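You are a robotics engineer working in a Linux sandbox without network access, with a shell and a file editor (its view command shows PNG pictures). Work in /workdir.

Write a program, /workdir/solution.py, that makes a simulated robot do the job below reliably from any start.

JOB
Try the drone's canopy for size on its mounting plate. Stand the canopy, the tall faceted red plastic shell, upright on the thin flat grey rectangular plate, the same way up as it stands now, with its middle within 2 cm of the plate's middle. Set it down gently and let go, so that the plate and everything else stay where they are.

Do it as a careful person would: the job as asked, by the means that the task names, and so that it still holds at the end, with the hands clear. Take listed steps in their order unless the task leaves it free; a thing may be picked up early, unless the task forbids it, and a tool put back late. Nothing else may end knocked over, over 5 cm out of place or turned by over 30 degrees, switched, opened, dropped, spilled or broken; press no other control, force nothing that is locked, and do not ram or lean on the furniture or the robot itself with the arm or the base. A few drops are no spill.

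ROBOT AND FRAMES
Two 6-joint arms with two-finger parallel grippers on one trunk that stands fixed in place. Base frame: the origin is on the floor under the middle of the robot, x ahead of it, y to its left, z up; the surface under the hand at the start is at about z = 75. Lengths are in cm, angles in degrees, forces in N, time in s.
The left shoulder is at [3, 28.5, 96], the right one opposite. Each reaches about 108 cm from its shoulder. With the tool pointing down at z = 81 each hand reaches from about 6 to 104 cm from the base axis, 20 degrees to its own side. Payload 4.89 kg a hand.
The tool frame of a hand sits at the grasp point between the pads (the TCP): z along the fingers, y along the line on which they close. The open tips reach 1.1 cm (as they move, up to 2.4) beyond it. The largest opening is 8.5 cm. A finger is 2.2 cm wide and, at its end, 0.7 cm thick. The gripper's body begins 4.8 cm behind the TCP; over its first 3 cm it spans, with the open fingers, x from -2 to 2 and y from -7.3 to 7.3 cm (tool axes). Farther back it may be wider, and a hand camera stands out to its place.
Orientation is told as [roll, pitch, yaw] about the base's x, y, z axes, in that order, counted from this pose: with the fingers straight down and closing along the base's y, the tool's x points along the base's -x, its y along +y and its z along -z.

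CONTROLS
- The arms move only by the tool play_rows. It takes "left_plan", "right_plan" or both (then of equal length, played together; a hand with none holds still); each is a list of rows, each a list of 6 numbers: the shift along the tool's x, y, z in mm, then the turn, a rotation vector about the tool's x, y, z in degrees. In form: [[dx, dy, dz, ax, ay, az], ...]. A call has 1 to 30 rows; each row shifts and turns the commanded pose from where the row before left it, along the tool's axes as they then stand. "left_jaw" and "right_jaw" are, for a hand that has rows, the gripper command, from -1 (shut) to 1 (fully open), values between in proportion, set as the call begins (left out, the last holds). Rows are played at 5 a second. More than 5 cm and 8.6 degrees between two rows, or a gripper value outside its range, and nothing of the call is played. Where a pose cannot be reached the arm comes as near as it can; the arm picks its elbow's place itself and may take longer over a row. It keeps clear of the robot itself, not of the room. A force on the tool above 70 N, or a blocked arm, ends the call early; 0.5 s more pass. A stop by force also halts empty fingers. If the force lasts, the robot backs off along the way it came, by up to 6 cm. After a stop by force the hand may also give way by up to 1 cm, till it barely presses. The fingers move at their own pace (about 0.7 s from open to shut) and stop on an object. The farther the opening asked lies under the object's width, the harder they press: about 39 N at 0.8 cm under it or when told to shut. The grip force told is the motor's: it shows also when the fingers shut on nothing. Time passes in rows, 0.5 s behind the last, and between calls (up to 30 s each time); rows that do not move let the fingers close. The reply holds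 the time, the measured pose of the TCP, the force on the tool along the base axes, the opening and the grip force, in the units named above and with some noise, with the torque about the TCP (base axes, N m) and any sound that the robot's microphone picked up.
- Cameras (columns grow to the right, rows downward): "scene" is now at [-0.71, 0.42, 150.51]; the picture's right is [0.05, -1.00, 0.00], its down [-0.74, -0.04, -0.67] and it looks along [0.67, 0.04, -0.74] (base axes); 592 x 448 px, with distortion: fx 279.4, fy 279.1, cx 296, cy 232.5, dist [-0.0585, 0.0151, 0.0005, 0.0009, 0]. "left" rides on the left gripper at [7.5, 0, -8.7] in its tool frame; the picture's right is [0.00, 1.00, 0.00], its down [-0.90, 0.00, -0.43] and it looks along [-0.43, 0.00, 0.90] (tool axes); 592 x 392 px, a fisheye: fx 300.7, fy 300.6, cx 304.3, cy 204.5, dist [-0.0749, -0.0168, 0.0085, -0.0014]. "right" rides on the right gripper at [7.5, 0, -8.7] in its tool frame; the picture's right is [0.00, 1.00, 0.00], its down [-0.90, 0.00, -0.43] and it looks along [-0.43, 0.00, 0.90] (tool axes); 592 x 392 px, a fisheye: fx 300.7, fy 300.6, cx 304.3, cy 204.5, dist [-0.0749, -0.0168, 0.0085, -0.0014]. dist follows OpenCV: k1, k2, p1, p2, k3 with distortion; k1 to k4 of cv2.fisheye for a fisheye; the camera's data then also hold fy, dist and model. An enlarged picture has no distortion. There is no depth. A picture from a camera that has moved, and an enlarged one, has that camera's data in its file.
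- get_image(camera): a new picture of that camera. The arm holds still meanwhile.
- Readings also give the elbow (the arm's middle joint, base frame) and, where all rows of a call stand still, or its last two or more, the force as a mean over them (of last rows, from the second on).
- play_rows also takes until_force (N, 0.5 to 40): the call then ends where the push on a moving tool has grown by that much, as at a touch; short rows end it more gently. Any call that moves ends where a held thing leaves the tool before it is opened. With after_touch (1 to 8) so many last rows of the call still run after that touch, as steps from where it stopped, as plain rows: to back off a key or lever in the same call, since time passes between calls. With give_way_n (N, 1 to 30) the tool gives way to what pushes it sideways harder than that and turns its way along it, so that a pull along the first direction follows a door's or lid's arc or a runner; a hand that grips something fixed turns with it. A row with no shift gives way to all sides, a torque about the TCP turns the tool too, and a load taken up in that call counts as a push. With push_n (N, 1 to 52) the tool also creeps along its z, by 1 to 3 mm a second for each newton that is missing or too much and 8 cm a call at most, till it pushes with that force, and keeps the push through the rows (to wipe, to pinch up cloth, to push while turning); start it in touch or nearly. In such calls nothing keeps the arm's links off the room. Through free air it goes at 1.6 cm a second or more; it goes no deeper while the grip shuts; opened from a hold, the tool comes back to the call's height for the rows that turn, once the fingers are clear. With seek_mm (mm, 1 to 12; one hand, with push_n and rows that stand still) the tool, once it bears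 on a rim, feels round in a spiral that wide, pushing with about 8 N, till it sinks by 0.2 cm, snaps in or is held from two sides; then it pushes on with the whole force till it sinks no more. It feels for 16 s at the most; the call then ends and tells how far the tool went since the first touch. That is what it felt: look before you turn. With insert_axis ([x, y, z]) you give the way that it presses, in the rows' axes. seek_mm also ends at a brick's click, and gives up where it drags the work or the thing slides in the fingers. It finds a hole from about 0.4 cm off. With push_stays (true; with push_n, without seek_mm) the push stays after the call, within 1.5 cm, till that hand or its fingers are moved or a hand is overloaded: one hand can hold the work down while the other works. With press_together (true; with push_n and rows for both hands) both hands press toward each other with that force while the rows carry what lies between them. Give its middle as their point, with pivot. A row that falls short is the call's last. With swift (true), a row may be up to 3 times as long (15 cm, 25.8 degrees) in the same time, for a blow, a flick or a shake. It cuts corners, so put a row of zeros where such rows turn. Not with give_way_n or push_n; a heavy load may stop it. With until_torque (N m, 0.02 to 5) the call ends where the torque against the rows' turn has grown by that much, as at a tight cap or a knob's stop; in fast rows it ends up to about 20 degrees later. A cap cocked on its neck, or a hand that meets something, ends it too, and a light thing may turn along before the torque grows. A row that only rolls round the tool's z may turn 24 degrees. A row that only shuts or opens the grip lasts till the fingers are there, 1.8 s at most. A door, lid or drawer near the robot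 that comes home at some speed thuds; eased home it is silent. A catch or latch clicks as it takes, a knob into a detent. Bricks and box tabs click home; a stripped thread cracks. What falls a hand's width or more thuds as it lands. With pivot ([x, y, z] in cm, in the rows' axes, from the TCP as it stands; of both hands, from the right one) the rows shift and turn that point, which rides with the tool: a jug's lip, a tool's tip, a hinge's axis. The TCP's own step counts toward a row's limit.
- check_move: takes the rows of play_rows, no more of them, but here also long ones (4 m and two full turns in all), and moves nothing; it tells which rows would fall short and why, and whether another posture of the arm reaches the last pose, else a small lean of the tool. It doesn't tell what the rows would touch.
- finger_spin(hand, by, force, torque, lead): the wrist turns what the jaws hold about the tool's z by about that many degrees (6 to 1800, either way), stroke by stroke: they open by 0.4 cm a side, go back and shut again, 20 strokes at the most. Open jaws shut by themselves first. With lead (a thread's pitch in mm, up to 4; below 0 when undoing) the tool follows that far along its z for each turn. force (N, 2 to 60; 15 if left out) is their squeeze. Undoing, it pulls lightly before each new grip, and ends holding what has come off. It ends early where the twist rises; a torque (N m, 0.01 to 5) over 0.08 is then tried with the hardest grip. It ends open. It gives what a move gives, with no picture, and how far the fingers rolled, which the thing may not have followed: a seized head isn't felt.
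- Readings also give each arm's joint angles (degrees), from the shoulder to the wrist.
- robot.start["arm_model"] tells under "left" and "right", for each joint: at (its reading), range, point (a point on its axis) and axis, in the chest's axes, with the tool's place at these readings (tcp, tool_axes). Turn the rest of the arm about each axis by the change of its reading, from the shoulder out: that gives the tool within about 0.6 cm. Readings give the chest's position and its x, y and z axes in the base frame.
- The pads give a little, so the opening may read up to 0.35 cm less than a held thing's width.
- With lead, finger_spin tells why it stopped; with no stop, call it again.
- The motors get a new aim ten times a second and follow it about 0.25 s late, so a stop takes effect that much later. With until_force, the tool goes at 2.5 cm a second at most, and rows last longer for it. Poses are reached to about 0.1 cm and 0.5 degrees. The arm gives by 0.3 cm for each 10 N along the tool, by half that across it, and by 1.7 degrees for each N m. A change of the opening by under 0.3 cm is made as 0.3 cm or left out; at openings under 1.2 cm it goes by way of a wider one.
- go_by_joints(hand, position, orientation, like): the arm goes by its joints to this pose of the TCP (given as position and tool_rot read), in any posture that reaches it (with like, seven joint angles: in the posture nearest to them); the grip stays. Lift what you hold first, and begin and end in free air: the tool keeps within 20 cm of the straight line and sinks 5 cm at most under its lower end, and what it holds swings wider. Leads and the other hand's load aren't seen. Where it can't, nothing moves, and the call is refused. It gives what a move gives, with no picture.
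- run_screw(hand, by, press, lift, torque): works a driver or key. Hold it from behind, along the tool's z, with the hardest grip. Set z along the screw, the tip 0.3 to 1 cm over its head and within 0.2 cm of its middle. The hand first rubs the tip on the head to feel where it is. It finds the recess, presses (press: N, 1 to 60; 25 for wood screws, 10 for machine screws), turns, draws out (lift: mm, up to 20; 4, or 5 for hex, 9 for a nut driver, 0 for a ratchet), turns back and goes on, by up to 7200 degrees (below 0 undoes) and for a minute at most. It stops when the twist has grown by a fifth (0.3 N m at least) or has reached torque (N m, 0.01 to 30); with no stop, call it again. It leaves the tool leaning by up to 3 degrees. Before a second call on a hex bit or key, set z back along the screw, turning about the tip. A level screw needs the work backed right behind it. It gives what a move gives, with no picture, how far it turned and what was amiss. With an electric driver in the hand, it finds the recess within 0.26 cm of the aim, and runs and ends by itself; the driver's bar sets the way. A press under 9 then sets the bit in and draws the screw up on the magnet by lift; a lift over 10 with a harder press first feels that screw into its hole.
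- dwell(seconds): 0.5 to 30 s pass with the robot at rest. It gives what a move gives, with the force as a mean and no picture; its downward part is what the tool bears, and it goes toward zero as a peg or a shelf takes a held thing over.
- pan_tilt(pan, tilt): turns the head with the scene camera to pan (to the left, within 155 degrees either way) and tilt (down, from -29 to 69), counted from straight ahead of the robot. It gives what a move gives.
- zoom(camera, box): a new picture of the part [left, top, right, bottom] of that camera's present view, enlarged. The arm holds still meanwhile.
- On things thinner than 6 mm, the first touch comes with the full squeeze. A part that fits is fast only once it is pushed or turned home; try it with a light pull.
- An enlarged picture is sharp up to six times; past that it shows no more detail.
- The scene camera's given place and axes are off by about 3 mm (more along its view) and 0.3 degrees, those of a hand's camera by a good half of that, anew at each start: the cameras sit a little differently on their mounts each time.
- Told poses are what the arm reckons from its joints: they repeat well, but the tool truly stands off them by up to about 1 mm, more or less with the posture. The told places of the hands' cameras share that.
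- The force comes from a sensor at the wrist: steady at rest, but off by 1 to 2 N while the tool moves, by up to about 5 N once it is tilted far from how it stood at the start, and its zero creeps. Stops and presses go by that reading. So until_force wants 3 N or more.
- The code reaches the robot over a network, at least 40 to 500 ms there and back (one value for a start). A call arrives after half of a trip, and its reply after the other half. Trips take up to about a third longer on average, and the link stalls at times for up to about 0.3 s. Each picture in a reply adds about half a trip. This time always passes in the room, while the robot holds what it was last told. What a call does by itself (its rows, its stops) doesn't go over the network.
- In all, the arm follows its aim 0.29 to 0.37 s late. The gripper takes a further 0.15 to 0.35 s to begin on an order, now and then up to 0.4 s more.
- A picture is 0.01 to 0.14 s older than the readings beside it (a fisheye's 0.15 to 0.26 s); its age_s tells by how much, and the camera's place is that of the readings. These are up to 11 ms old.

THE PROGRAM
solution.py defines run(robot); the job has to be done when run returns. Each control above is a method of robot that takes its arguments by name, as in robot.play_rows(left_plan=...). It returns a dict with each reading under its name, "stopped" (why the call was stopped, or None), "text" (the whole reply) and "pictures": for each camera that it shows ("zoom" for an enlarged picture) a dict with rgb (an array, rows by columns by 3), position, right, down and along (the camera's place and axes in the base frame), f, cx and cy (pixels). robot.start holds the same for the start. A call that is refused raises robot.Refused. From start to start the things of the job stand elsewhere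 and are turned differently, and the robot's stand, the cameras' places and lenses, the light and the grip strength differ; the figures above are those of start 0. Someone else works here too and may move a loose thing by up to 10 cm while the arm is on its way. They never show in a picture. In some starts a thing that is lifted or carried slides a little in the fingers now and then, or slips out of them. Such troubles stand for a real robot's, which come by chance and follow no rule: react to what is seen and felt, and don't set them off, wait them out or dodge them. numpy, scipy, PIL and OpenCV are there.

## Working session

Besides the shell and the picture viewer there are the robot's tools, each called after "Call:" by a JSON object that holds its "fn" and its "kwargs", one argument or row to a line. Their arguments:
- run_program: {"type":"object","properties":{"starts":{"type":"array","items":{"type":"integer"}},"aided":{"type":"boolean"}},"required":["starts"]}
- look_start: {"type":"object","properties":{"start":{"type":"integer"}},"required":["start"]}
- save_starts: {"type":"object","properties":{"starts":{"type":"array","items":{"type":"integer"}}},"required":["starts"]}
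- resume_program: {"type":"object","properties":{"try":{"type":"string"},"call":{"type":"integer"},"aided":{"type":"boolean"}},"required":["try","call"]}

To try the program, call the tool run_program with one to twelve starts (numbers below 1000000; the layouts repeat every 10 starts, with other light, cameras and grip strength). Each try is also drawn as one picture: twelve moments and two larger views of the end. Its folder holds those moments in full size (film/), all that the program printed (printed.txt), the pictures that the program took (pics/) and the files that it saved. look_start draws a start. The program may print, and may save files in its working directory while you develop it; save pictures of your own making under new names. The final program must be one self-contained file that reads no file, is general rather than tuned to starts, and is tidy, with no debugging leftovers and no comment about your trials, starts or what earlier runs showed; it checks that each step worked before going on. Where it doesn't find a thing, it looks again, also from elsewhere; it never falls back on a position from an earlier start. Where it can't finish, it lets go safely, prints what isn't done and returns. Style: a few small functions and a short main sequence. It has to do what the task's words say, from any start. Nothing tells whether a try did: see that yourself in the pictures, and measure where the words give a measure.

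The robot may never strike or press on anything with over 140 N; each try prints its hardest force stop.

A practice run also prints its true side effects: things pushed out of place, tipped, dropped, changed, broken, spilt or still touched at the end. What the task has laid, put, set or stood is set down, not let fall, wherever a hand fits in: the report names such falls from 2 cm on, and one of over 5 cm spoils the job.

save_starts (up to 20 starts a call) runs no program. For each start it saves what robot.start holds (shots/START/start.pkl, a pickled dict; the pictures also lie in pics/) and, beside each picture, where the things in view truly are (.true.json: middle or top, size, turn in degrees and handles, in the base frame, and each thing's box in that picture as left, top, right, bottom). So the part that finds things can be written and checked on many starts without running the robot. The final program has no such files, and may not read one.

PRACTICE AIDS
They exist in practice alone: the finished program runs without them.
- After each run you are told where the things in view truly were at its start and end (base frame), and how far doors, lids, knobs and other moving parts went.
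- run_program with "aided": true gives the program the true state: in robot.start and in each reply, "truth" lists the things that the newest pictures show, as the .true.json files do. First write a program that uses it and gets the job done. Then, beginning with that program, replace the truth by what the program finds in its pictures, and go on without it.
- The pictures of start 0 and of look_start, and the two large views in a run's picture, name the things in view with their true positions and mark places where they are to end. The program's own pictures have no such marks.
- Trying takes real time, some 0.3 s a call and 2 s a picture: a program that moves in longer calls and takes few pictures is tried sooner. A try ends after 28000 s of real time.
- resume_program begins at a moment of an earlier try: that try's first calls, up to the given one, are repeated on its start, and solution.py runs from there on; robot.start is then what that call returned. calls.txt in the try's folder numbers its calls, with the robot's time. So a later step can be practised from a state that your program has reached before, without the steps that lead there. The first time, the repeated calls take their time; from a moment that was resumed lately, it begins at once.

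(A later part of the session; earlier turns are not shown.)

```bash
cd /workdir; cat dev/core.py
```

```text
"""Stand the red canopy upright on the grey mounting plate.

The head spots the canopy. Hand pictures from above then give its pose, the plate's pose and the things
around them. The hand carries the canopy low, round those things, lowers it till it touches and looks again.
Lengths are in cm and angles in degrees; a pose is a 4 x 4 matrix in the base frame.
"""
import itertools

import cv2
import numpy as np
from numpy.linalg import inv, norm
from scipy.optimize import least_squares
from scipy.spatial import ConvexHull, cKDTree
from scipy.spatial.transform import Rotation

TABLE = 75.0
SAFE_HEIGHT = TABLE + 24
PLATE_SIZE = np.array([6.0, 4.4])

# The canopy in its own frame, whose origin lies on its foot, right under its middle.
CORNERS = np.array([[4.28, 0.18, 9.35], [3.21, -1.99, 9.36], [-0.28, -2.35, 6.3],
                    [3.85, 1.87, 4.97], [-2.64, 2.69, 0.0], [-3.6, -2.11, 1.16],
                    [-2.2, -3.03, 0.03], [2.53, -2.8, 0.15], [1.99, 1.72, 0.02]])
SHELL = ConvexHull(CORNERS)
FOOT = CORNERS[CORNERS[:, 2] < 0.5]
MIDDLE = np.array([0.0, 0.0, 4.7])
CENTROID = np.array([0.8, -0.5, 3.1])

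# The tool in the canopy's frame: slanting in over its low end, on two nearly parallel facets that face along y.
GRIP_POINT = np.array([2.8, -0.25, 3.9])
GRIP = np.eye(4)
GRIP[:3] = np.c_[Rotation.from_euler("xy", [180, -53], degrees=True).as_matrix(), GRIP_POINT]
GRIP_WIDTH, SNUG_GAP, OPEN_GAP, STAND_OFF = 4.7, 5.3, 6.1, 10.0

# How freely a fit may move the canopy: likely steps in x, y, z, roll, pitch and yaw, a turn as its arc at 4 cm.
ANY_WAY = 5 * np.eye(6)
STANDING = ANY_WAY[[0, 1, 5]]
BETWEEN_PADS = np.diag([0.7, 0.15, 0.7, 0.15, 0.5, 0.2])
CAUGHT_ANEW = np.diag([1.0, 0.5, 1.0, 0.7, 0.7, 0.5])

LAST_STOP = 6  # a route's stops are numbered from 0, over the start, to this one, over the plate
ATTEMPTS = 6


class Trouble(Exception):
    """A step did not work; the message tells what was seen or felt."""


# ---------------------------------------------------------------- poses and cameras

def turn(x=0, y=0, z=0):
    return Rotation.from_euler("xyz", [x, y, z], degrees=True)


def pose(position=(0, 0, 0), rotation=Rotation.identity()):
    matrix = np.eye(4)
    matrix[:3, :3], matrix[:3, 3] = rotation.as_matrix(), position
    return matrix


def apply(matrix, points):
    return points @ matrix[..., :3, :3].swapaxes(-1, -2) + matrix[..., None, :3, 3]


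def at_height(matrix, z):
    return pose([0, 0, z - matrix[2, 3]]) @ matrix


def attitude(matrix):
    return Rotation.from_matrix(matrix[..., :3, :3])


def distance(first, second):
    return norm((first - second)[:3, 3])


def heading(matrix):
    return np.degrees(np.arctan2(matrix[1, 0], matrix[0, 0]))


def tilt(matrix):
    return np.degrees(np.arccos(min(matrix[2, 2], 1)))


def glide(start, goal, steps):
    """Evenly spaced poses on the straight way from start to goal, both included."""
    shares = np.linspace(0, 1, steps + 1)[:, None]
    swing = attitude(goal @ inv(start)).as_rotvec()
    poses = start + shares[..., None] * (goal - start)
    poses[:, :3, :3] = Rotation.from_rotvec(shares * swing).as_matrix() @ start[:3, :3]
    return poses


def camera_axes(cam):
    return np.array([cam["right"], cam["down"], cam["along"]], float)


def on_hand(cam):
    return cam.get("model") == "fisheye"


def intrinsics(cam):
    matrix = np.array([[cam["f"], 0, cam["cx"]], [0, cam.get("fy", cam["f"]), cam["cy"]], [0, 0, 1]])
    return matrix, np.array(cam.get("dist", np.zeros(4)), float)


def project(cam, points):
    local = (points.reshape(-1, 1, 3) - cam["position"]) @ camera_axes(cam).T
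    local[..., 2] = np.maximum(local[..., 2], 0.1)
    lens = cv2.fisheye if on_hand(cam) else cv2
    pixels = lens.projectPoints(local, np.zeros(3), np.zeros(3), *intrinsics(cam))[0]
    return pixels.reshape(points.shape[:-1] + (2,))


def unproject(cam, pixels):
    """Pixels as points of the camera's plane at unit distance."""
    lens = cv2.fisheye if on_hand(cam) else cv2
    return lens.undistortPoints(np.array(pixels, float).reshape(-1, 1, 2), *intrinsics(cam))


def point_at(cam, pixel, z):
    ray = np.append(unproject(cam, pixel), 1) @ camera_axes(cam)
    return cam["position"] + ray * (z - cam["position"][2]) / min(ray[2], -0.01)


def picture(robot, camera):
    return robot.get_image(camera=camera)["pictures"][camera]


def zoom_on(robot, camera, point):
    cam, size = picture(robot, camera), np.array([100, 76])
    corner = np.clip(project(cam, point) - size / 2, 0, cam["rgb"].shape[1::-1] - size).astype(int)
    return robot.zoom(camera=camera, box=[*corner.tolist(), *(corner + size).tolist()])["pictures"]["zoom"]


def level_view(cam, centre, step, size):
    """Log colours on a level square (rows along x, columns along y), and where the picture shows it."""
    offsets = (np.mgrid[:size, :size].transpose(1, 2, 0) - size / 2) * step
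    pixels = project(cam, np.dstack([offsets, np.zeros((size, size))]) + centre).astype(np.float32)
    shown = ((pixels > 2) & (pixels < np.array(cam["rgb"].shape[1::-1]) - 3)).all(-1)
    if on_hand(cam):
        across, down = np.moveaxis((pixels - [cam["cx"], cam["cy"]]) / cam["f"], -1, 0)
        fingers = (down > 0.55) | (down > 0.1) & (abs(across) > 0.24)
        shown &= (np.hypot(across, down) < 0.93) & ~fingers
    colours = cv2.remap(cam["rgb"], pixels, None, cv2.INTER_CUBIC).astype(np.float32)
    return np.log(cv2.GaussianBlur(colours, (0, 0), 0.7) + 25), shown[..., None]


# ---------------------------------------------------------------- seeing the canopy

def red_patches(cam):
    """Outlines of the most saturated red patches, the largest first."""
    rgb = cv2.GaussianBlur(cam["rgb"].astype(np.float32), (0, 0), 0.8)
    redness = (rgb[..., 0] - rgb[..., 1:].max(-1)) / (rgb[..., 0] + 10)
    level = max(0.45, 0.68 * cv2.erode(redness, np.ones((5, 5))).max())
    mask = cv2.morphologyEx((redness > level).astype(np.uint8), cv2.MORPH_OPEN, np.ones((3, 3)))
    outlines = cv2.findContours(mask, cv2.RETR_EXTERNAL, cv2.CHAIN_APPROX_NONE)[0]
    return [o[:, 0] for o in sorted(outlines, key=cv2.contourArea, reverse=True) if len(o) > 25]


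def patch_edges(cam, outline):
    """Pixels on a patch's rim and ridges, but none at the hand's palm or its soft shadow."""
    rgb = cam["rgb"].astype(np.float32)
    region = cv2.dilate(cv2.fillPoly(np.zeros(rgb.shape[:2], np.uint8), [outline], 1), np.ones((7, 7)))
    fine, coarse = (np.array(np.gradient(cv2.GaussianBlur(rgb, (0, 0), blur), axis=(1, 0))) for blur in (1.3, 4))
    if on_hand(cam):
        region[int(cam["cy"] + 0.52 * cam["f"]):] = 0
        region &= norm(fine, axis=(0, 3)) > 1.7 * norm(coarse, axis=(0, 3))
    pixels = np.argwhere(cv2.Canny(*np.int16(fine * 100), 170, 300, L2gradient=True) * region)[:, ::-1]
    return pixels[::max(1, len(pixels) // 150)]


def edges_near(cams, point):
    """For each picture that has one, the edges of the largest red patch close to the point."""
    found = []
    for cam in cams:
        pixel, reach = tuple(project(cam, point)), 3 * cam["f"] / norm(point - cam["position"])
        near = [o for o in red_patches(cam) if cv2.pointPolygonTest(o, pixel, True) > -reach]
        pixels = patch_edges(cam, near[0]) if near else []
        if len(pixels) > 30:
            found.append((cam, unproject(cam, pixels)))
    return found


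def edge_gaps(canopy, edges):
    """How far each edge point lies from the nearest edge that the canopy would show."""
    gaps = []
    for cam, points in edges:
        local = (apply(canopy, CORNERS) - cam["position"]) @ camera_axes(cam).T
        facing = SHELL.equations @ inv(canopy) @ [*cam["position"], 1] > 0
        triangles = (local[:, :2] / np.maximum(local[:, 2:], 0.5))[SHELL.simplices[facing]]
        starts, spans = triangles.reshape(-1, 2), (np.roll(triangles, 1, 1) - triangles).reshape(-1, 2)
        along = np.clip(((points - starts) * spans).sum(-1) / (spans ** 2).sum(-1), 0, 1)
        apart = norm(points - starts - along[..., None] * spans, axis=-1)
        gaps.append(apart.min(1, initial=1) * norm(local.mean(0)))
    return np.concatenate(gaps)


def fit_canopy(guess, edges, freedom):
    """The share of the edges that the best pose near the guess explains, and that pose."""
    def moved(values):
        change = values @ freedom
        return guess @ pose(CENTROID + change[:3], Rotation.from_rotvec(change[3:] / 4)) @ pose(-CENTROID)

    def misfit(values, scale):
        return np.r_[np.sqrt(np.log1p((edge_gaps(moved(values), edges) / scale) ** 2)), 3 * values]

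    if not edges:
        return 0.0, guess
    values = np.zeros(len(freedom))
    for scale in (0.4, 0.08):
        values = least_squares(misfit, values, args=(scale,), max_nfev=25).x
    return np.mean(edge_gaps(moved(values), edges) < 0.2), moved(values)


def filled(canopy, edges):
    """How much of the canopy's outline the edges enclose, on average over the pictures."""
    def area(points):
        return cv2.contourArea(cv2.convexHull(np.float32(points)))

    corners = apply(canopy, CORNERS)
    return np.mean([area(points) / area(unproject(cam, project(cam, corners))) for cam, points in edges])


def find_canopy(cams):
    """The pose of the standing canopy in these pictures, or None."""
    for outline in red_patches(cams[-1])[:3]:
        centre = point_at(cams[-1], outline.mean(0), TABLE + CENTROID[2])
        edges = edges_near(cams, centre)
        guesses = [pose(centre, turn(z=yaw)) @ pose(-CENTROID) for yaw in range(0, 360, 30)]
        share, canopy = max((fit_canopy(guess, edges, STANDING) for guess in guesses), key=lambda fit: fit[0])
        if len(edges) > 1:
            share, canopy = fit_canopy(canopy, edges, ANY_WAY)
        NOTE("find_canopy", share, len(edges), filled(canopy, edges) if edges else 0, canopy)
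        if share > 0.75 and 2 * len(edges) > len(cams) and filled(canopy, edges) > 0.6:
            return canopy
    return None


def corner_shift(first, second):
    return norm(apply(first - second, CORNERS), axis=1).max()


def track_canopy(cam, expected, freedom, drops=(0,)):
    """The canopy's pose in a picture, and how far its corners are from where they were expected."""
    edges = edges_near([cam], apply(expected, CENTROID)[0])
    fits = [fit_canopy(pose([0, 0, -sunk]) @ expected, edges, freedom) for sunk in drops]
    share, canopy = next(fit for fit in fits if fit[0] > max(share for share, _ in fits) - 0.08)
    NOTE("track", share, canopy, corner_shift(canopy, expected))
    if share < 0.5:
        raise Trouble("the canopy is not seen where it should be")
    return canopy, corner_shift(canopy, expected)


# ---------------------------------------------------------------- seeing the plate

def edge_field(cams, centre, size):
    """Mean edge direction over the pictures, on a level square with 1 mm pixels."""
    total, count = 0, 0
    for cam in cams:
        colours, shown = level_view(cam, centre, 0.1, size)
        slope = np.dstack(np.gradient(cv2.GaussianBlur(colours.mean(-1), (0, 0), 1.0)))
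        total += shown * slope / np.sqrt((slope ** 2).sum(-1, keepdims=True) + 0.03 ** 2)
        count += shown
    return np.float32(total / np.maximum(count, min(2, len(cams))))


def whole_plate(ends, flanks, face):
    """A rating that asks for all four edges and a plain face."""
    return (np.mean(ends + flanks, 0) + np.min(ends + flanks, 0)) / 2 - face


def plate_corner(ends, flanks, face):
    """A rating that is content with two edges that meet."""
    return np.minimum(np.max(ends, 0), np.max(flanks, 0))


def match_plate(cams, centre, size, heights, yaws, rate=whole_plate):
    """Score, middle and yaw of the plate-sized rectangle that rates best."""
    long, wide = (PLATE_SIZE * 5).round().astype(int)
    matches = []
    for z in heights:
        field = edge_field(cams, [*centre[:2], z], size)
        for yaw in yaws:
            axes = np.float32(turn(z=yaw).as_matrix()[:2, :2])
            spin = cv2.getRotationMatrix2D((size / 2, size / 2), -yaw, 1)
            turned = cv2.warpAffine(field, spin, (size, size)) @ axes
            end = abs(cv2.blur(turned[..., 0], (2 * wide - 3, 1)))
            flank = abs(cv2.blur(turned[..., 1], (1, 2 * long - 3)))
            score = rate(ends=[np.roll(end, shift, 0) for shift in (long, -long)],
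                         flanks=[np.roll(flank, shift, 1) for shift in (wide, -wide)],
                         face=cv2.blur(norm(turned, axis=-1), (2 * wide - 9, 2 * long - 9)))
            score = score[long + 4:-long - 4, long + 4:-long - 4]
            peak = np.unravel_index(score.argmax(), score.shape) - np.array(score.shape) / 2
            matches.append((score.max(), np.append(centre[:2] + axes @ peak * 0.1, z), yaw))
    return max(matches, key=lambda match: match[0])


def find_plate(cams, centre):
    """The pose of the plate's top, if the pictures show the whole plate, else None."""
    _, middle, yaw = match_plate(cams, centre, 560, [TABLE + 0.3, TABLE + 1.0], range(0, 180, 4))
    heights = TABLE + np.arange(-0.4, 2.1, 0.15)
    score, middle, yaw = match_plate(cams, middle, 110, heights, range(yaw - 4, yaw + 5))
    NOTE("plate", score, middle, yaw)
    return pose(middle + [0, 0, 0.2], turn(z=yaw)) if score > 0.3 else None


def glimpse_plate(robot, plate):
    """Where the head sees the plate's middle, even with the hand over it; None if it is not near this pose."""
    middle, yaw = plate[:3, 3], heading(plate)
    cam = zoom_on(robot, "scene", middle)
    score, seen, _ = match_plate([cam], middle, 108, middle[2:], yaw + np.arange(-2, 4), plate_corner)
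    NOTE("glimpse", score, seen)
    return seen if score > 0.5 else None


# ---------------------------------------------------------------- seeing what is in the way

def sweep_edges(view, others, heights):
    """The edge points of one levelled view, each at the height where the other views agree with it."""
    def patches(image, cells):
        values = cv2.remap(image, np.float32(cells), None, cv2.INTER_LINEAR).reshape(len(cells), -1)
        return values / np.sqrt(np.einsum("ij,ij->i", values, values) + 0.0075)[:, None]

    origin, detail, edges, focal = view
    middle = len(detail) / 2
    cells = np.float32(edges[:, None, ::-1] + np.mgrid[-2:3, -2:3].reshape(2, -1).T)
    own, scores = patches(detail, cells), []
    for z in heights:
        matches = []
        for place, image, _, _ in others:
            scale = float((origin[2] - z) / (place[2] - z))
            shift = middle * (1 - scale) + focal * (origin - place)[1::-1] / (place[2] - z)
            matches.append(np.einsum("ij,ij->i", own, patches(image, cells * scale + np.float32(shift))))
        scores.append(np.sort(matches, 0)[1:].mean(0))
    z, best = heights[np.argmax(scores, 0)], np.max(scores, 0)
    rival = np.where(abs(heights[:, None] - z) > 1.3, scores, 0).max(0)
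    points = np.c_[origin[:2] + (edges - middle) / focal * (origin[2] - z)[:, None], z]
< truncated lines 340-386 >
...ght on single stray points."""
    return np.sort(gaps)[..., :6].mean(-1) if gaps.shape[-1] else np.inf


def shortfall(gaps, wanted):
    """A cost for gaps that are smaller than wanted."""
    return (np.maximum(wanted - gaps, 0) ** 2).sum()


def way_through(stops):
    legs = zip(stops, stops[1:])
    return np.vstack([glide(start, goal, 1 + int(distance(start, goal) / 0.9)) for start, goal in legs])


def hand_room(tools, gap, obstacles):
    """The hand's least clearance at these poses of the tool."""
    balls = hand_balls(gap)
    return (obstacles.query(apply(tools, balls[:, :3]))[0] - balls[:, 3]).min()


def leaning(canopy, roll, pitch, yaw):
    return canopy @ pose(GRIP_POINT, turn(roll, pitch, yaw)) @ pose(-GRIP_POINT)


def foot_at(canopy, z):
    return pose([0, 0, z - apply(canopy, CORNERS)[:, 2].min()]) @ canopy


def sort_cloud(cloud, canopy, plate):
    """The points of things that stand up, without stray clusters, and of the open ground near the way."""
    cloud = cloud[canopy_gaps(canopy, cloud) > np.interp(cloud[:, 2] - canopy[2, 3], [2, 9], [0.5, 1.9])]
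    local = apply(inv(plate), cloud)
    standing = cloud[local[:, 2] > 1]
    standing = standing[cKDTree(standing).query(standing, 60)[0][:, -1] < 3]
    low = cloud[(local[:, 2] <= 1) & (norm(local, axis=1) < distance(canopy, plate) + 8)]
    return standing, low[cKDTree(standing[:, :2]).query(low[:, :2])[0] > 1.5]


def plan_landing(canopy, plate, standing, ground):
    """The canopy's pose on the plate: clear of what stands near and of whatever may lie flat beside it."""
    standing, flat = apply(inv(plate), standing), apply(inv(plate), ground)
    standing, flat = standing[norm(standing, axis=1) < 8], flat[norm(flat, axis=1) < 8]
    flat = flat[(abs(flat[:, :2]) - PLATE_SIZE / 2).max(1) > 0.45]
    flat[:, 2] = 1
    steps = np.arange(-1.2, 1.21, 0.1)
    shifts = [pose([x, y, 0]) for x in steps for y in steps if np.hypot(x, y) < 1.18]
    spins = [pose(rotation=turn(z=heading(canopy) - heading(plate) + yaw)) for yaw in range(-25, 26, 5)]

    def cost(landing):
        overhang = shortfall(PLATE_SIZE / 2 - abs(apply(landing, FOOT)[:, :2]), 0)
        return (overhang + 150 * shortfall(least(canopy_gaps(landing, standing)), 0.2)
                + 6 * shortfall(least(canopy_gaps(landing, flat)), 1.5))

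    return plate @ min((shift @ spin for shift in shifts for spin in spins), key=cost)


def plan_grip(canopy, landing, obstacles):
    """The canopy's pose as the closing fingers will lean it, where the hand has no room to come in straight."""
    def room(place):
        return hand_room(way_through(way_out(place @ GRIP)), SNUG_GAP, obstacles)

    def cost(lean):
        return shortfall(room(leaning(canopy, *lean)), 0.25) + norm(lean) / 12

    lean = min(itertools.product((0, 7, -7, 13, -13), [0], (0, 10, -10, 20, -20)), key=cost)
    NOTE("grip", lean, room(leaning(canopy, *lean)), room(landing))
    if min(room(leaning(canopy, *lean)), room(landing)) < -0.7:
        raise Trouble("the hand has no room to take the canopy")
    return leaning(canopy, *lean)


def resting(canopy, floor, ground):
    """The canopy at the least height where its foot is neither under the floor nor in the ground's points."""
    canopy = foot_at(canopy, floor)
    local = apply(inv(canopy), ground)
    beneath = canopy_gaps(pose(), local * [1, 1, 0]) < 0.6
    return pose([0, 0, max(0, -least(-local[beneath, 2]))]) @ canopy


def make_route(start, landing, plate, ground, lift, bow, roll, pitch, yaw):
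    """The canopy's stops: up, across in a bow with the hand leaning out of it, over the landing's roomy side."""
    over = pose(0.6 * (landing - plate)[:3, 3] + [0, 0, 0.5]) @ landing
    aside = np.cross((over - start)[:3, 3], [0, 0, 1])
    aside *= bow / max(norm(aside), 4)
    side = np.sign(aside @ landing[:3, 1])
    midway = [pose(at[:3, 3] + aside, turn(z=heading(at))) for at in glide(start, over, LAST_STOP)[1:-1]]
    stops = [start, *(leaning(at, side * roll, pitch, side * yaw) for at in midway), over]
    floors = np.linspace(start[2, 3], over[2, 3], len(stops))
    return [pose([0, 0, lift]) @ resting(stop, floor, ground) for stop, floor in zip(stops, floors)]


def plan_route(start, landing, plate, ground, obstacles):
    """The way to the plate that keeps the canopy low and leads round what stands in between."""
    def cost(shape):
        lift, bow, roll, pitch, _ = shape
        way = way_through(make_route(start, landing, plate, ground, *shape))[2:]
        crowding = shortfall(canopy_gaps(way, near).min(0), 1)
        crowding += 40 * shortfall(hand_room(way @ GRIP, GRIP_WIDTH, obstacles), 1.1)
        return crowding + 30 * lift + 0.3 * abs(bow) + 0.6 * roll + abs(pitch - 4)

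    near = obstacles.data[canopy_gaps(np.array([start, landing]), obstacles.data).min(0) < 5]
    lifts, bows, rolls, pitches, yaws = (0.45, 3.2), np.arange(-4, 4.1, 0.5), (0, 3, 6, 10), (4, 0), (0, 12)
    shape = min(itertools.product(lifts, bows, rolls, pitches, yaws), key=cost)
    NOTE("route", cost(shape), shape, [(least(canopy_gaps(w, near).min(0)).round(2), hand_room(w @ GRIP, GRIP_WIDTH, obstacles).round(2)) for w in [way_through(make_route(start, landing, plate, ground, *shape))[2:]]], "off", (landing - plate)[:2, 3], heading(landing), apply(np.array(make_route(start, landing, plate, ground, *shape)), CORNERS)[..., 2].min(1) - start[2, 3])
    if cost(shape) > 200:
        raise Trouble("no clear way to the plate is seen")
    return make_route(start, landing, plate, ground, *shape)


# ---------------------------------------------------------------- the arm

class Hand:
    """One arm, moved along straight lines that end at an unexpected touch."""

    def __init__(self, robot, side):
        self.robot, self.side, self.reply = robot, side, robot.start

    def read(self, name):
        return self.reply[f"{self.side}_{name}"]

    def tool(self):
        return pose(self.read("position"), turn(*self.read("tool_rot")) * turn(y=180))

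    def holds(self):
        return self.read("gripper_force") > 5 and self.read("finger_gap") > 0.8

    def picture(self):
        return picture(self.robot, self.side)

    def play(self, rows, **options):
        self.reply = self.robot.play_rows(**{f"{self.side}_plan": rows}, **options)
        return self.reply["stopped"]

    def set_gap(self, gap):
        self.play([[0] * 6] * 6, **{f"{self.side}_jaw": gap / 4.25 - 1})

    def feel_to(self, goal, step, force):
        """Go toward a pose in steps of this length; tell why the arm stopped early, if it did."""
        angle = np.degrees(attitude(inv(self.tool()) @ goal).magnitude())
        poses = glide(self.tool(), goal, 1 + int(max(distance(self.tool(), goal) / step, angle / 6)))
        steps = inv(poses[:-1]) @ poses[1:]
        rows = np.c_[10 * steps[:, :3, 3], attitude(steps).as_rotvec(degrees=True)].tolist()
        for first in range(0, len(rows), 30):
            if self.play(rows[first:first + 30], until_force=force):
                break
        return self.reply["stopped"]

    def move(self, goal, step=2.5, force=10):
        stopped = self.feel_to(goal, step, force)
        if stopped or distance(self.tool(), goal) > 0.7:
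            raise Trouble(stopped or "the arm falls short of its goal")

    def touch_down(self):
        """Lower what is held till it bears on something."""
        self.feel_to(at_height(self.tool(), TABLE + GRIP_POINT[2] - 1.5), step=0.15, force=3)


class Load:
    """The canopy in the hand, watched for slides in the fingers at every stop of its route."""

    def __init__(self, hand, canopy, route):
        self.hand, self.route, self.passed = hand, route, 0
        self.held, self.gap = inv(hand.tool()) @ canopy, hand.read("finger_gap")
        self.has_slid(more_than=0)
        self.first_hold = self.held

    def place(self):
        return self.hand.tool() @ self.held

    def has_slid(self, more_than=0.35):
        """See how the canopy now sits in the fingers; if their hold has changed, shut them anew first."""
        freedom, drops = BETWEEN_PADS, (0, 1)
        if not self.hand.holds() or abs(self.hand.read("finger_gap") - self.gap) > 0.15:
            self.hand.set_gap(0)
            freedom, drops = CAUGHT_ANEW, (0.5, 1.5)
        if not self.hand.holds():
            raise Trouble("the fingers do not hold the canopy")
        self.gap = self.hand.read("finger_gap")
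        canopy, slide = track_canopy(self.hand.picture(), self.place(), freedom, drops)
        if slide > more_than:
            self.held = inv(self.hand.tool()) @ canopy
        return slide > more_than

    def tool_at(self, stop):
        """The tool, turned as planned and shifted so that no corner of the foot hangs lower than at the stop."""
        planned, actual = apply(stop, FOOT), apply(stop @ GRIP @ self.held, FOOT)
        return pose([*(planned - actual).mean(0)[:2], (planned - actual)[:, 2].max()]) @ stop @ GRIP

    def carry_to(self, last):
        """Go from stop to stop, making up for any slide before going on."""
        way = 1 if last > self.passed else -1
        for index in range(self.passed, last + way, way):
            for _ in range(3):
                stopped = self.hand.feel_to(self.tool_at(self.route[index]), step=0.4, force=6)
                if not self.has_slid():
                    break
            if stopped:
                raise Trouble(stopped)
            self.passed = index
            NOTE("stop", index, corner_shift(self.held, self.first_hold))
            if way > 0 and corner_shift(self.held, self.first_hold) > 1.2:
                raise Trouble("the canopy has slipped far in the fingers")

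    def set_down(self, landing):
        if not self.hand.feel_to(foot_at(landing, landing[2, 3] + 0.5) @ inv(self.held), step=0.2, force=3):
            self.hand.touch_down()
        self.has_slid()


# ---------------------------------------------------------------- the job

def spot_canopy(robot, last_seen=None):
    """The canopy's rough pose from the head, or else from a hand's camera, or else as last seen."""
    for pan, camera in [(0, "scene"), (-30, "scene"), (30, "scene"), (0, "right"), (0, "left")]:
        robot.pan_tilt(pan=pan, tilt=40)
        cam = picture(robot, camera)
        for outline in red_patches(cam)[:3]:
            canopy = find_canopy([zoom_on(robot, camera, point_at(cam, outline.mean(0), TABLE + MIDDLE[2]))])
            if canopy is not None:
                return canopy
    return last_seen


def survey(hand, canopy, spread):
    """Pictures of the canopy's surroundings from a ring of places above its near side."""
    inward = 1 if hand.side == "right" else -1
    frame = pose([*canopy[:2, 3], SAFE_HEIGHT], turn(z=45 * inward))
    cams = []
    for angle in np.radians(range(60, 361, 50)):
        place = [-6 + 10 * spread * (np.cos(angle) - 1), inward * (7 * spread * np.sin(angle) - 2), 0]
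        hand.move(frame @ pose(place, turn(180, -35)))
        cams.append(hand.picture())
    return cams


def hides(canopy, plate):
    return distance(canopy, plate) < 6.5


def locate(hand, canopy, plate, spread):
    """Survey pictures with the poses of the canopy and the plate; a plate that the canopy hides keeps its pose."""
    cams = survey(hand, canopy, spread)
    canopy = find_canopy(cams)
    if canopy is None:
        raise Trouble("the canopy is not seen clearly")
    seen = find_plate(cams, canopy[:3, 3])
    if seen is None and (plate is None or not hides(canopy, plate)):
        raise Trouble("the plate is not found")
    return cams, canopy, plate if seen is None else seen


def stands_on(canopy, plate):
    middle = apply(inv(plate) @ canopy, MIDDLE)[0] - MIDDLE
    NOTE("stands_on", middle, norm(middle[:2]), tilt(canopy))
    return norm(middle[:2]) < 1.65 and abs(middle[2]) < 0.75 and tilt(canopy) < 7


def grasp(hand, canopy, tool):
    """Go in round the canopy, seeing that it has not moved; feel on to this pose as far as there is room; shut."""
    _, back, above = way_out(tool)
    hand.move(above)
    for goal, step, force in ((back, 2.5, 8), (tool @ pose([0, 0, -1.5]), 1, 5)):
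        hand.move(goal, step=step, force=force)
        if track_canopy(hand.picture(), canopy, STANDING)[1] > 0.7:
            raise Trouble("the canopy has moved")
    hand.set_gap(SNUG_GAP)
    hand.feel_to(tool, step=0.15, force=3)
    hand.set_gap(0)


def check_plate(robot, plate, seen_before):
    if seen_before is not None:
        seen = glimpse_plate(robot, plate)
        if seen is None or norm(seen - seen_before) > 0.7:
            raise Trouble("the plate is not seen where it was")


def move_canopy(hand, canopy, plate, cams):
    """Carry the canopy onto the plate and let go; at any trouble on the way, carry it back."""
    plate_seen = None if hides(canopy, plate) else glimpse_plate(hand.robot, plate)
    standing, ground = sort_cloud(edge_cloud(cams, canopy), canopy, plate)
    landing, obstacles = plan_landing(canopy, plate, standing, ground), cKDTree(standing)
    start = plan_grip(canopy, landing, obstacles)
    route = plan_route(start, landing, plate, ground, obstacles)
    grasp(hand, canopy, start @ GRIP)
    check_plate(hand.robot, plate, plate_seen)
    load = Load(hand, start, route)
    try:
        load.carry_to(LAST_STOP - 2)
        check_plate(hand.robot, plate, plate_seen)
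        load.carry_to(LAST_STOP)
        load.set_down(landing)
        if not stands_on(load.place(), plate):
            raise Trouble("the canopy has not come to rest on the plate")
    except Trouble:
        if hand.holds():
            load.carry_to(0)
        raise
    hand.set_gap(OPEN_GAP)


def withdraw(hand):
    """Set down whatever is still held, let go and rise clear of everything."""
    if hand.holds():
        hand.touch_down()
    hand.set_gap(OPEN_GAP)
    if hand.tool()[2, 3] < TABLE + 14:
        hand.feel_to(way_out(hand.tool())[1], step=1, force=10)
    hand.feel_to(at_height(hand.tool(), max(SAFE_HEIGHT, hand.tool()[2, 3])), step=2.5, force=10)


def run(robot):
    canopy, plate, spread = spot_canopy(robot), None, 1
    if canopy is None:
        print("Not done: the canopy is not found.")
        return
    hand = Hand(robot, "right" if heading(canopy) > 0 else "left")
    withdraw(hand)
    for tries_left in reversed(range(ATTEMPTS)):
        try:
            cams, canopy, plate = locate(hand, canopy, plate, spread)
            if stands_on(canopy, plate):
                print("Done: the canopy stands on the plate.")
                return
            if tries_left:
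                move_canopy(hand, canopy, plate, cams)
                canopy = plate
            withdraw(hand)
        except (Trouble, robot.Refused) as trouble:
            print(f"Looking again: {trouble}.")
            withdraw(hand)
            canopy, spread = spot_canopy(robot, canopy), 1 + 0.2 * (tries_left % 2)
    print("Not done: the canopy is not seen to stand on the plate.")
```

```bash
cd /workdir; cat dev/build.sh; cat dev/sm.sh; ls runs | tail -20
```

```text
#!/bin/sh
# dev: core + logging shim ; final: core without NOTE lines
cd /workdir
if [ "$1" = final ]; then grep -v '^ *NOTE(' dev/core.py > solution.py; else cat dev/core.py dev/shim.py > solution.py; fi
cat dev/core.py dev/shim.py > dev/offline.py
#!/bin/sh
# one line per try: gaps while holding, slides, routes, prints
for r in /workdir/runs/$1_start*; do
g=$(grep -E "^ +[0-9]+ t " $r/log.txt | awk '{for(i=1;i<=NF;i++) if($i=="gap") {g=$(i+1); f=$(i+2); if (g<5.5) printf "%.1f%s\n", g, (f<5?"!":"")}}' | uniq | tr '\n' ' ')
s=$(grep "^track" $r/log.txt | awk '$NF>0.35{printf "%s ",$NF}')
m=$(grep "^track" $r/log.txt | awk 'BEGIN{m=1} $2<m{m=$2} END{print m}')
gl=$(grep "^glimpse" $r/log.txt | awk '{printf "%s ",$2}')
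echo "${r##*/}: gap $g| slides $s| minshare $m| glimpse $gl| $(grep ^route $r/log.txt | tail -1 | sed -E 's/^route //; s/ +/ /g') | $(grep -c 'Looking' $r/log.txt)"
done
020_start133
020_start134
020_start135
020_start136
021_start0
022_start116
022_start120
022_start130
022_start133
023_start116
024_start115
024_start116
024_start117
024_start120
024_start133
025_start104
025_start105
025_start120
025_start13
025_start130
```

```bash
cd /workdir; sed -n 336,392p dev/core.py; cat dev/shim.py
```

```text
    z, best = heights[np.argmax(scores, 0)], np.max(scores, 0)
    rival = np.where(abs(heights[:, None] - z) > 1.3, scores, 0).max(0)
    points = np.c_[origin[:2] + (edges - middle) / focal * (origin[2] - z)[:, None], z]
    return points[(best > 0.4) & (rival < best - 0.1)]


def edge_cloud(cams, canopy, focal=280, size=560):
    """Points on the edges of the things around the canopy that several views confirm."""
    views = []
    for cam in cams:
        origin = cam["position"]
        colours, shown = level_view(cam, origin - [0, 0, 1], 1 / focal, size)
        rays = apply(canopy, CENTROID + 1.12 * (CORNERS - CENTROID)) - origin
        outline = cv2.convexHull(np.int32(size / 2 - focal * rays[:, 1::-1] / rays[:, 2:]))
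        edges = cv2.Canny(np.uint8((colours - 3.2) * 100), 20, 40, L2gradient=True) * shown[..., 0]
        edges = np.argwhere(cv2.fillConvexPoly(edges, outline, 0))[::2]
        views.append((origin, (colours - cv2.GaussianBlur(colours, (0, 0), 2.5)) * shown, edges, focal))
    heights = np.arange(TABLE - 1, SAFE_HEIGHT, 0.25)
    clouds = [sweep_edges(view, views[:i] + views[i + 1:], heights) for i, view in enumerate(views)]
    points = np.vstack(clouds)
    points = points[sum(cKDTree(cloud).query(points)[0] < 0.35 for cloud in clouds) >= 3]
    return points[cKDTree(points).query(points, 14)[0][:, -1] < 1.2]


# ---------------------------------------------------------------- planning the way

def hand_balls(gap):
    """The hand with its wrist and camera as balls (x, y, z, radius) in the tool's frame."""
    finger = [(x, gap / 2 + 0.5, z, 0.75) for x in (-0.45, 0.45) for z in (1.3, 0.2, -1)]
    finger += [(x, gap / 2 + y, z, 1.25) for x in (-0.5, 0.5) for y, z in ((1.7, -2.4), (2.3, -4.2))]
    finger += [(0, 3.5, -6, 1.9), (0, 5.8, -6.3, 1.3), (0, 5.8, -8.3, 1.3)]
    body = [(0, 0, -7, 2.2), (0, 0, -10.5, 4), (0, 0, -14, 4), (0, 0, -18, 4.3), (0, 0, -22, 4.3),
            (0, 0, -25, 6), (-9, 0, -24, 8), (8, 0, -10, 2.1)]
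    return np.vstack([finger, np.multiply(finger, [1, -1, 1, 1]), body])


def canopy_gaps(canopy, points):
    """How far the points lie outside the canopy."""
    planes = SHELL.equations @ inv(canopy)
    return (planes[..., :3] @ points.T + planes[..., 3:]).max(-2)


def way_out(tool):
    """From a grip, the tool's poses back along the fingers and then up."""
    back = tool @ pose([0, 0, -STAND_OFF])
    return [tool, back, at_height(back, SAFE_HEIGHT)]


def least(gaps):
    """The smallest gap along the last axis, with little weight on single stray points."""
    return np.sort(gaps)[..., :6].mean(-1) if gaps.shape[-1] else np.inf


def shortfall(gaps, wanted):
    """A cost for gaps that are smaller than wanted."""
    return (np.maximum(wanted - gaps, 0) ** 2).sum()



import time as _time
np.set_printoptions(legacy="1.25")
_LOG = []
def _fmt(a):
    if isinstance(a, np.ndarray) and a.shape == (4, 4):
        return f"{a[:3,3].round(2)} {Rotation.from_matrix(a[:3,:3]).as_euler('xyz',degrees=True).round(1)}"
    if isinstance(a, (float, np.floating)): return f"{a:.2f}"
    if isinstance(a, np.ndarray): return np.array2string(a.round(2), max_line_width=200, suppress_small=True)
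    return str(a)
def NOTE(*a, quiet=False):
    if quiet: return
    _LOG.append(' '.join(map(_fmt, a)))
    if __name__ == 'offline': print(_LOG[-1])
class _Spy:
    def __init__(s, r): s.r = r; s.start = r.start; s.Refused = r.Refused; s.n = 0; s.last = {}
    def __getattr__(s, name):
        def f(**k):
            o = getattr(s.r, name)(**k); s.n += 1
            if name == 'play_rows' and (o['stopped'] or o['right_position'][2] < 95):
                NOTE(' ', s.n, 't', o['t'], o['right_position'], 'F', o['right_force'], 'gap', o['right_finger_gap'], o['right_gripper_force'], (o['stopped'] or '')[:75])
            for t in o.get('truth', []):
                c = t.get('centre'); key = t['name']
                if not c or not any(w in key for w in ('canopy', 'mounting plate', 'red tail', "painter", 'dispenser', 'soldering iron', 'quadcopter')) or "'s a" in key: continue
                v = np.array([*c, (t.get('yaw') or 0) / 10, (t.get('tilt') or 0) / 10])
                if key not in s.last: s.last[key] = v
                if abs(s.last[key] - v).max() > .15: NOTE('    truth', s.n, key, c, t.get('yaw'), t.get('tilt')); s.last[key] = v
            return o
        return f
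_run = run
def run(robot):
    import builtins
    pr = builtins.print
    builtins.print = lambda *a: (NOTE('PRINT', *a), pr(*a))
    t = _time.process_time()
    try: _run(_Spy(robot))
    finally:
        builtins.print = pr
        NOTE('cpu', _time.process_time() - t)
        open('log.txt', 'w').write('\n'.join(_LOG) + '\n')
```

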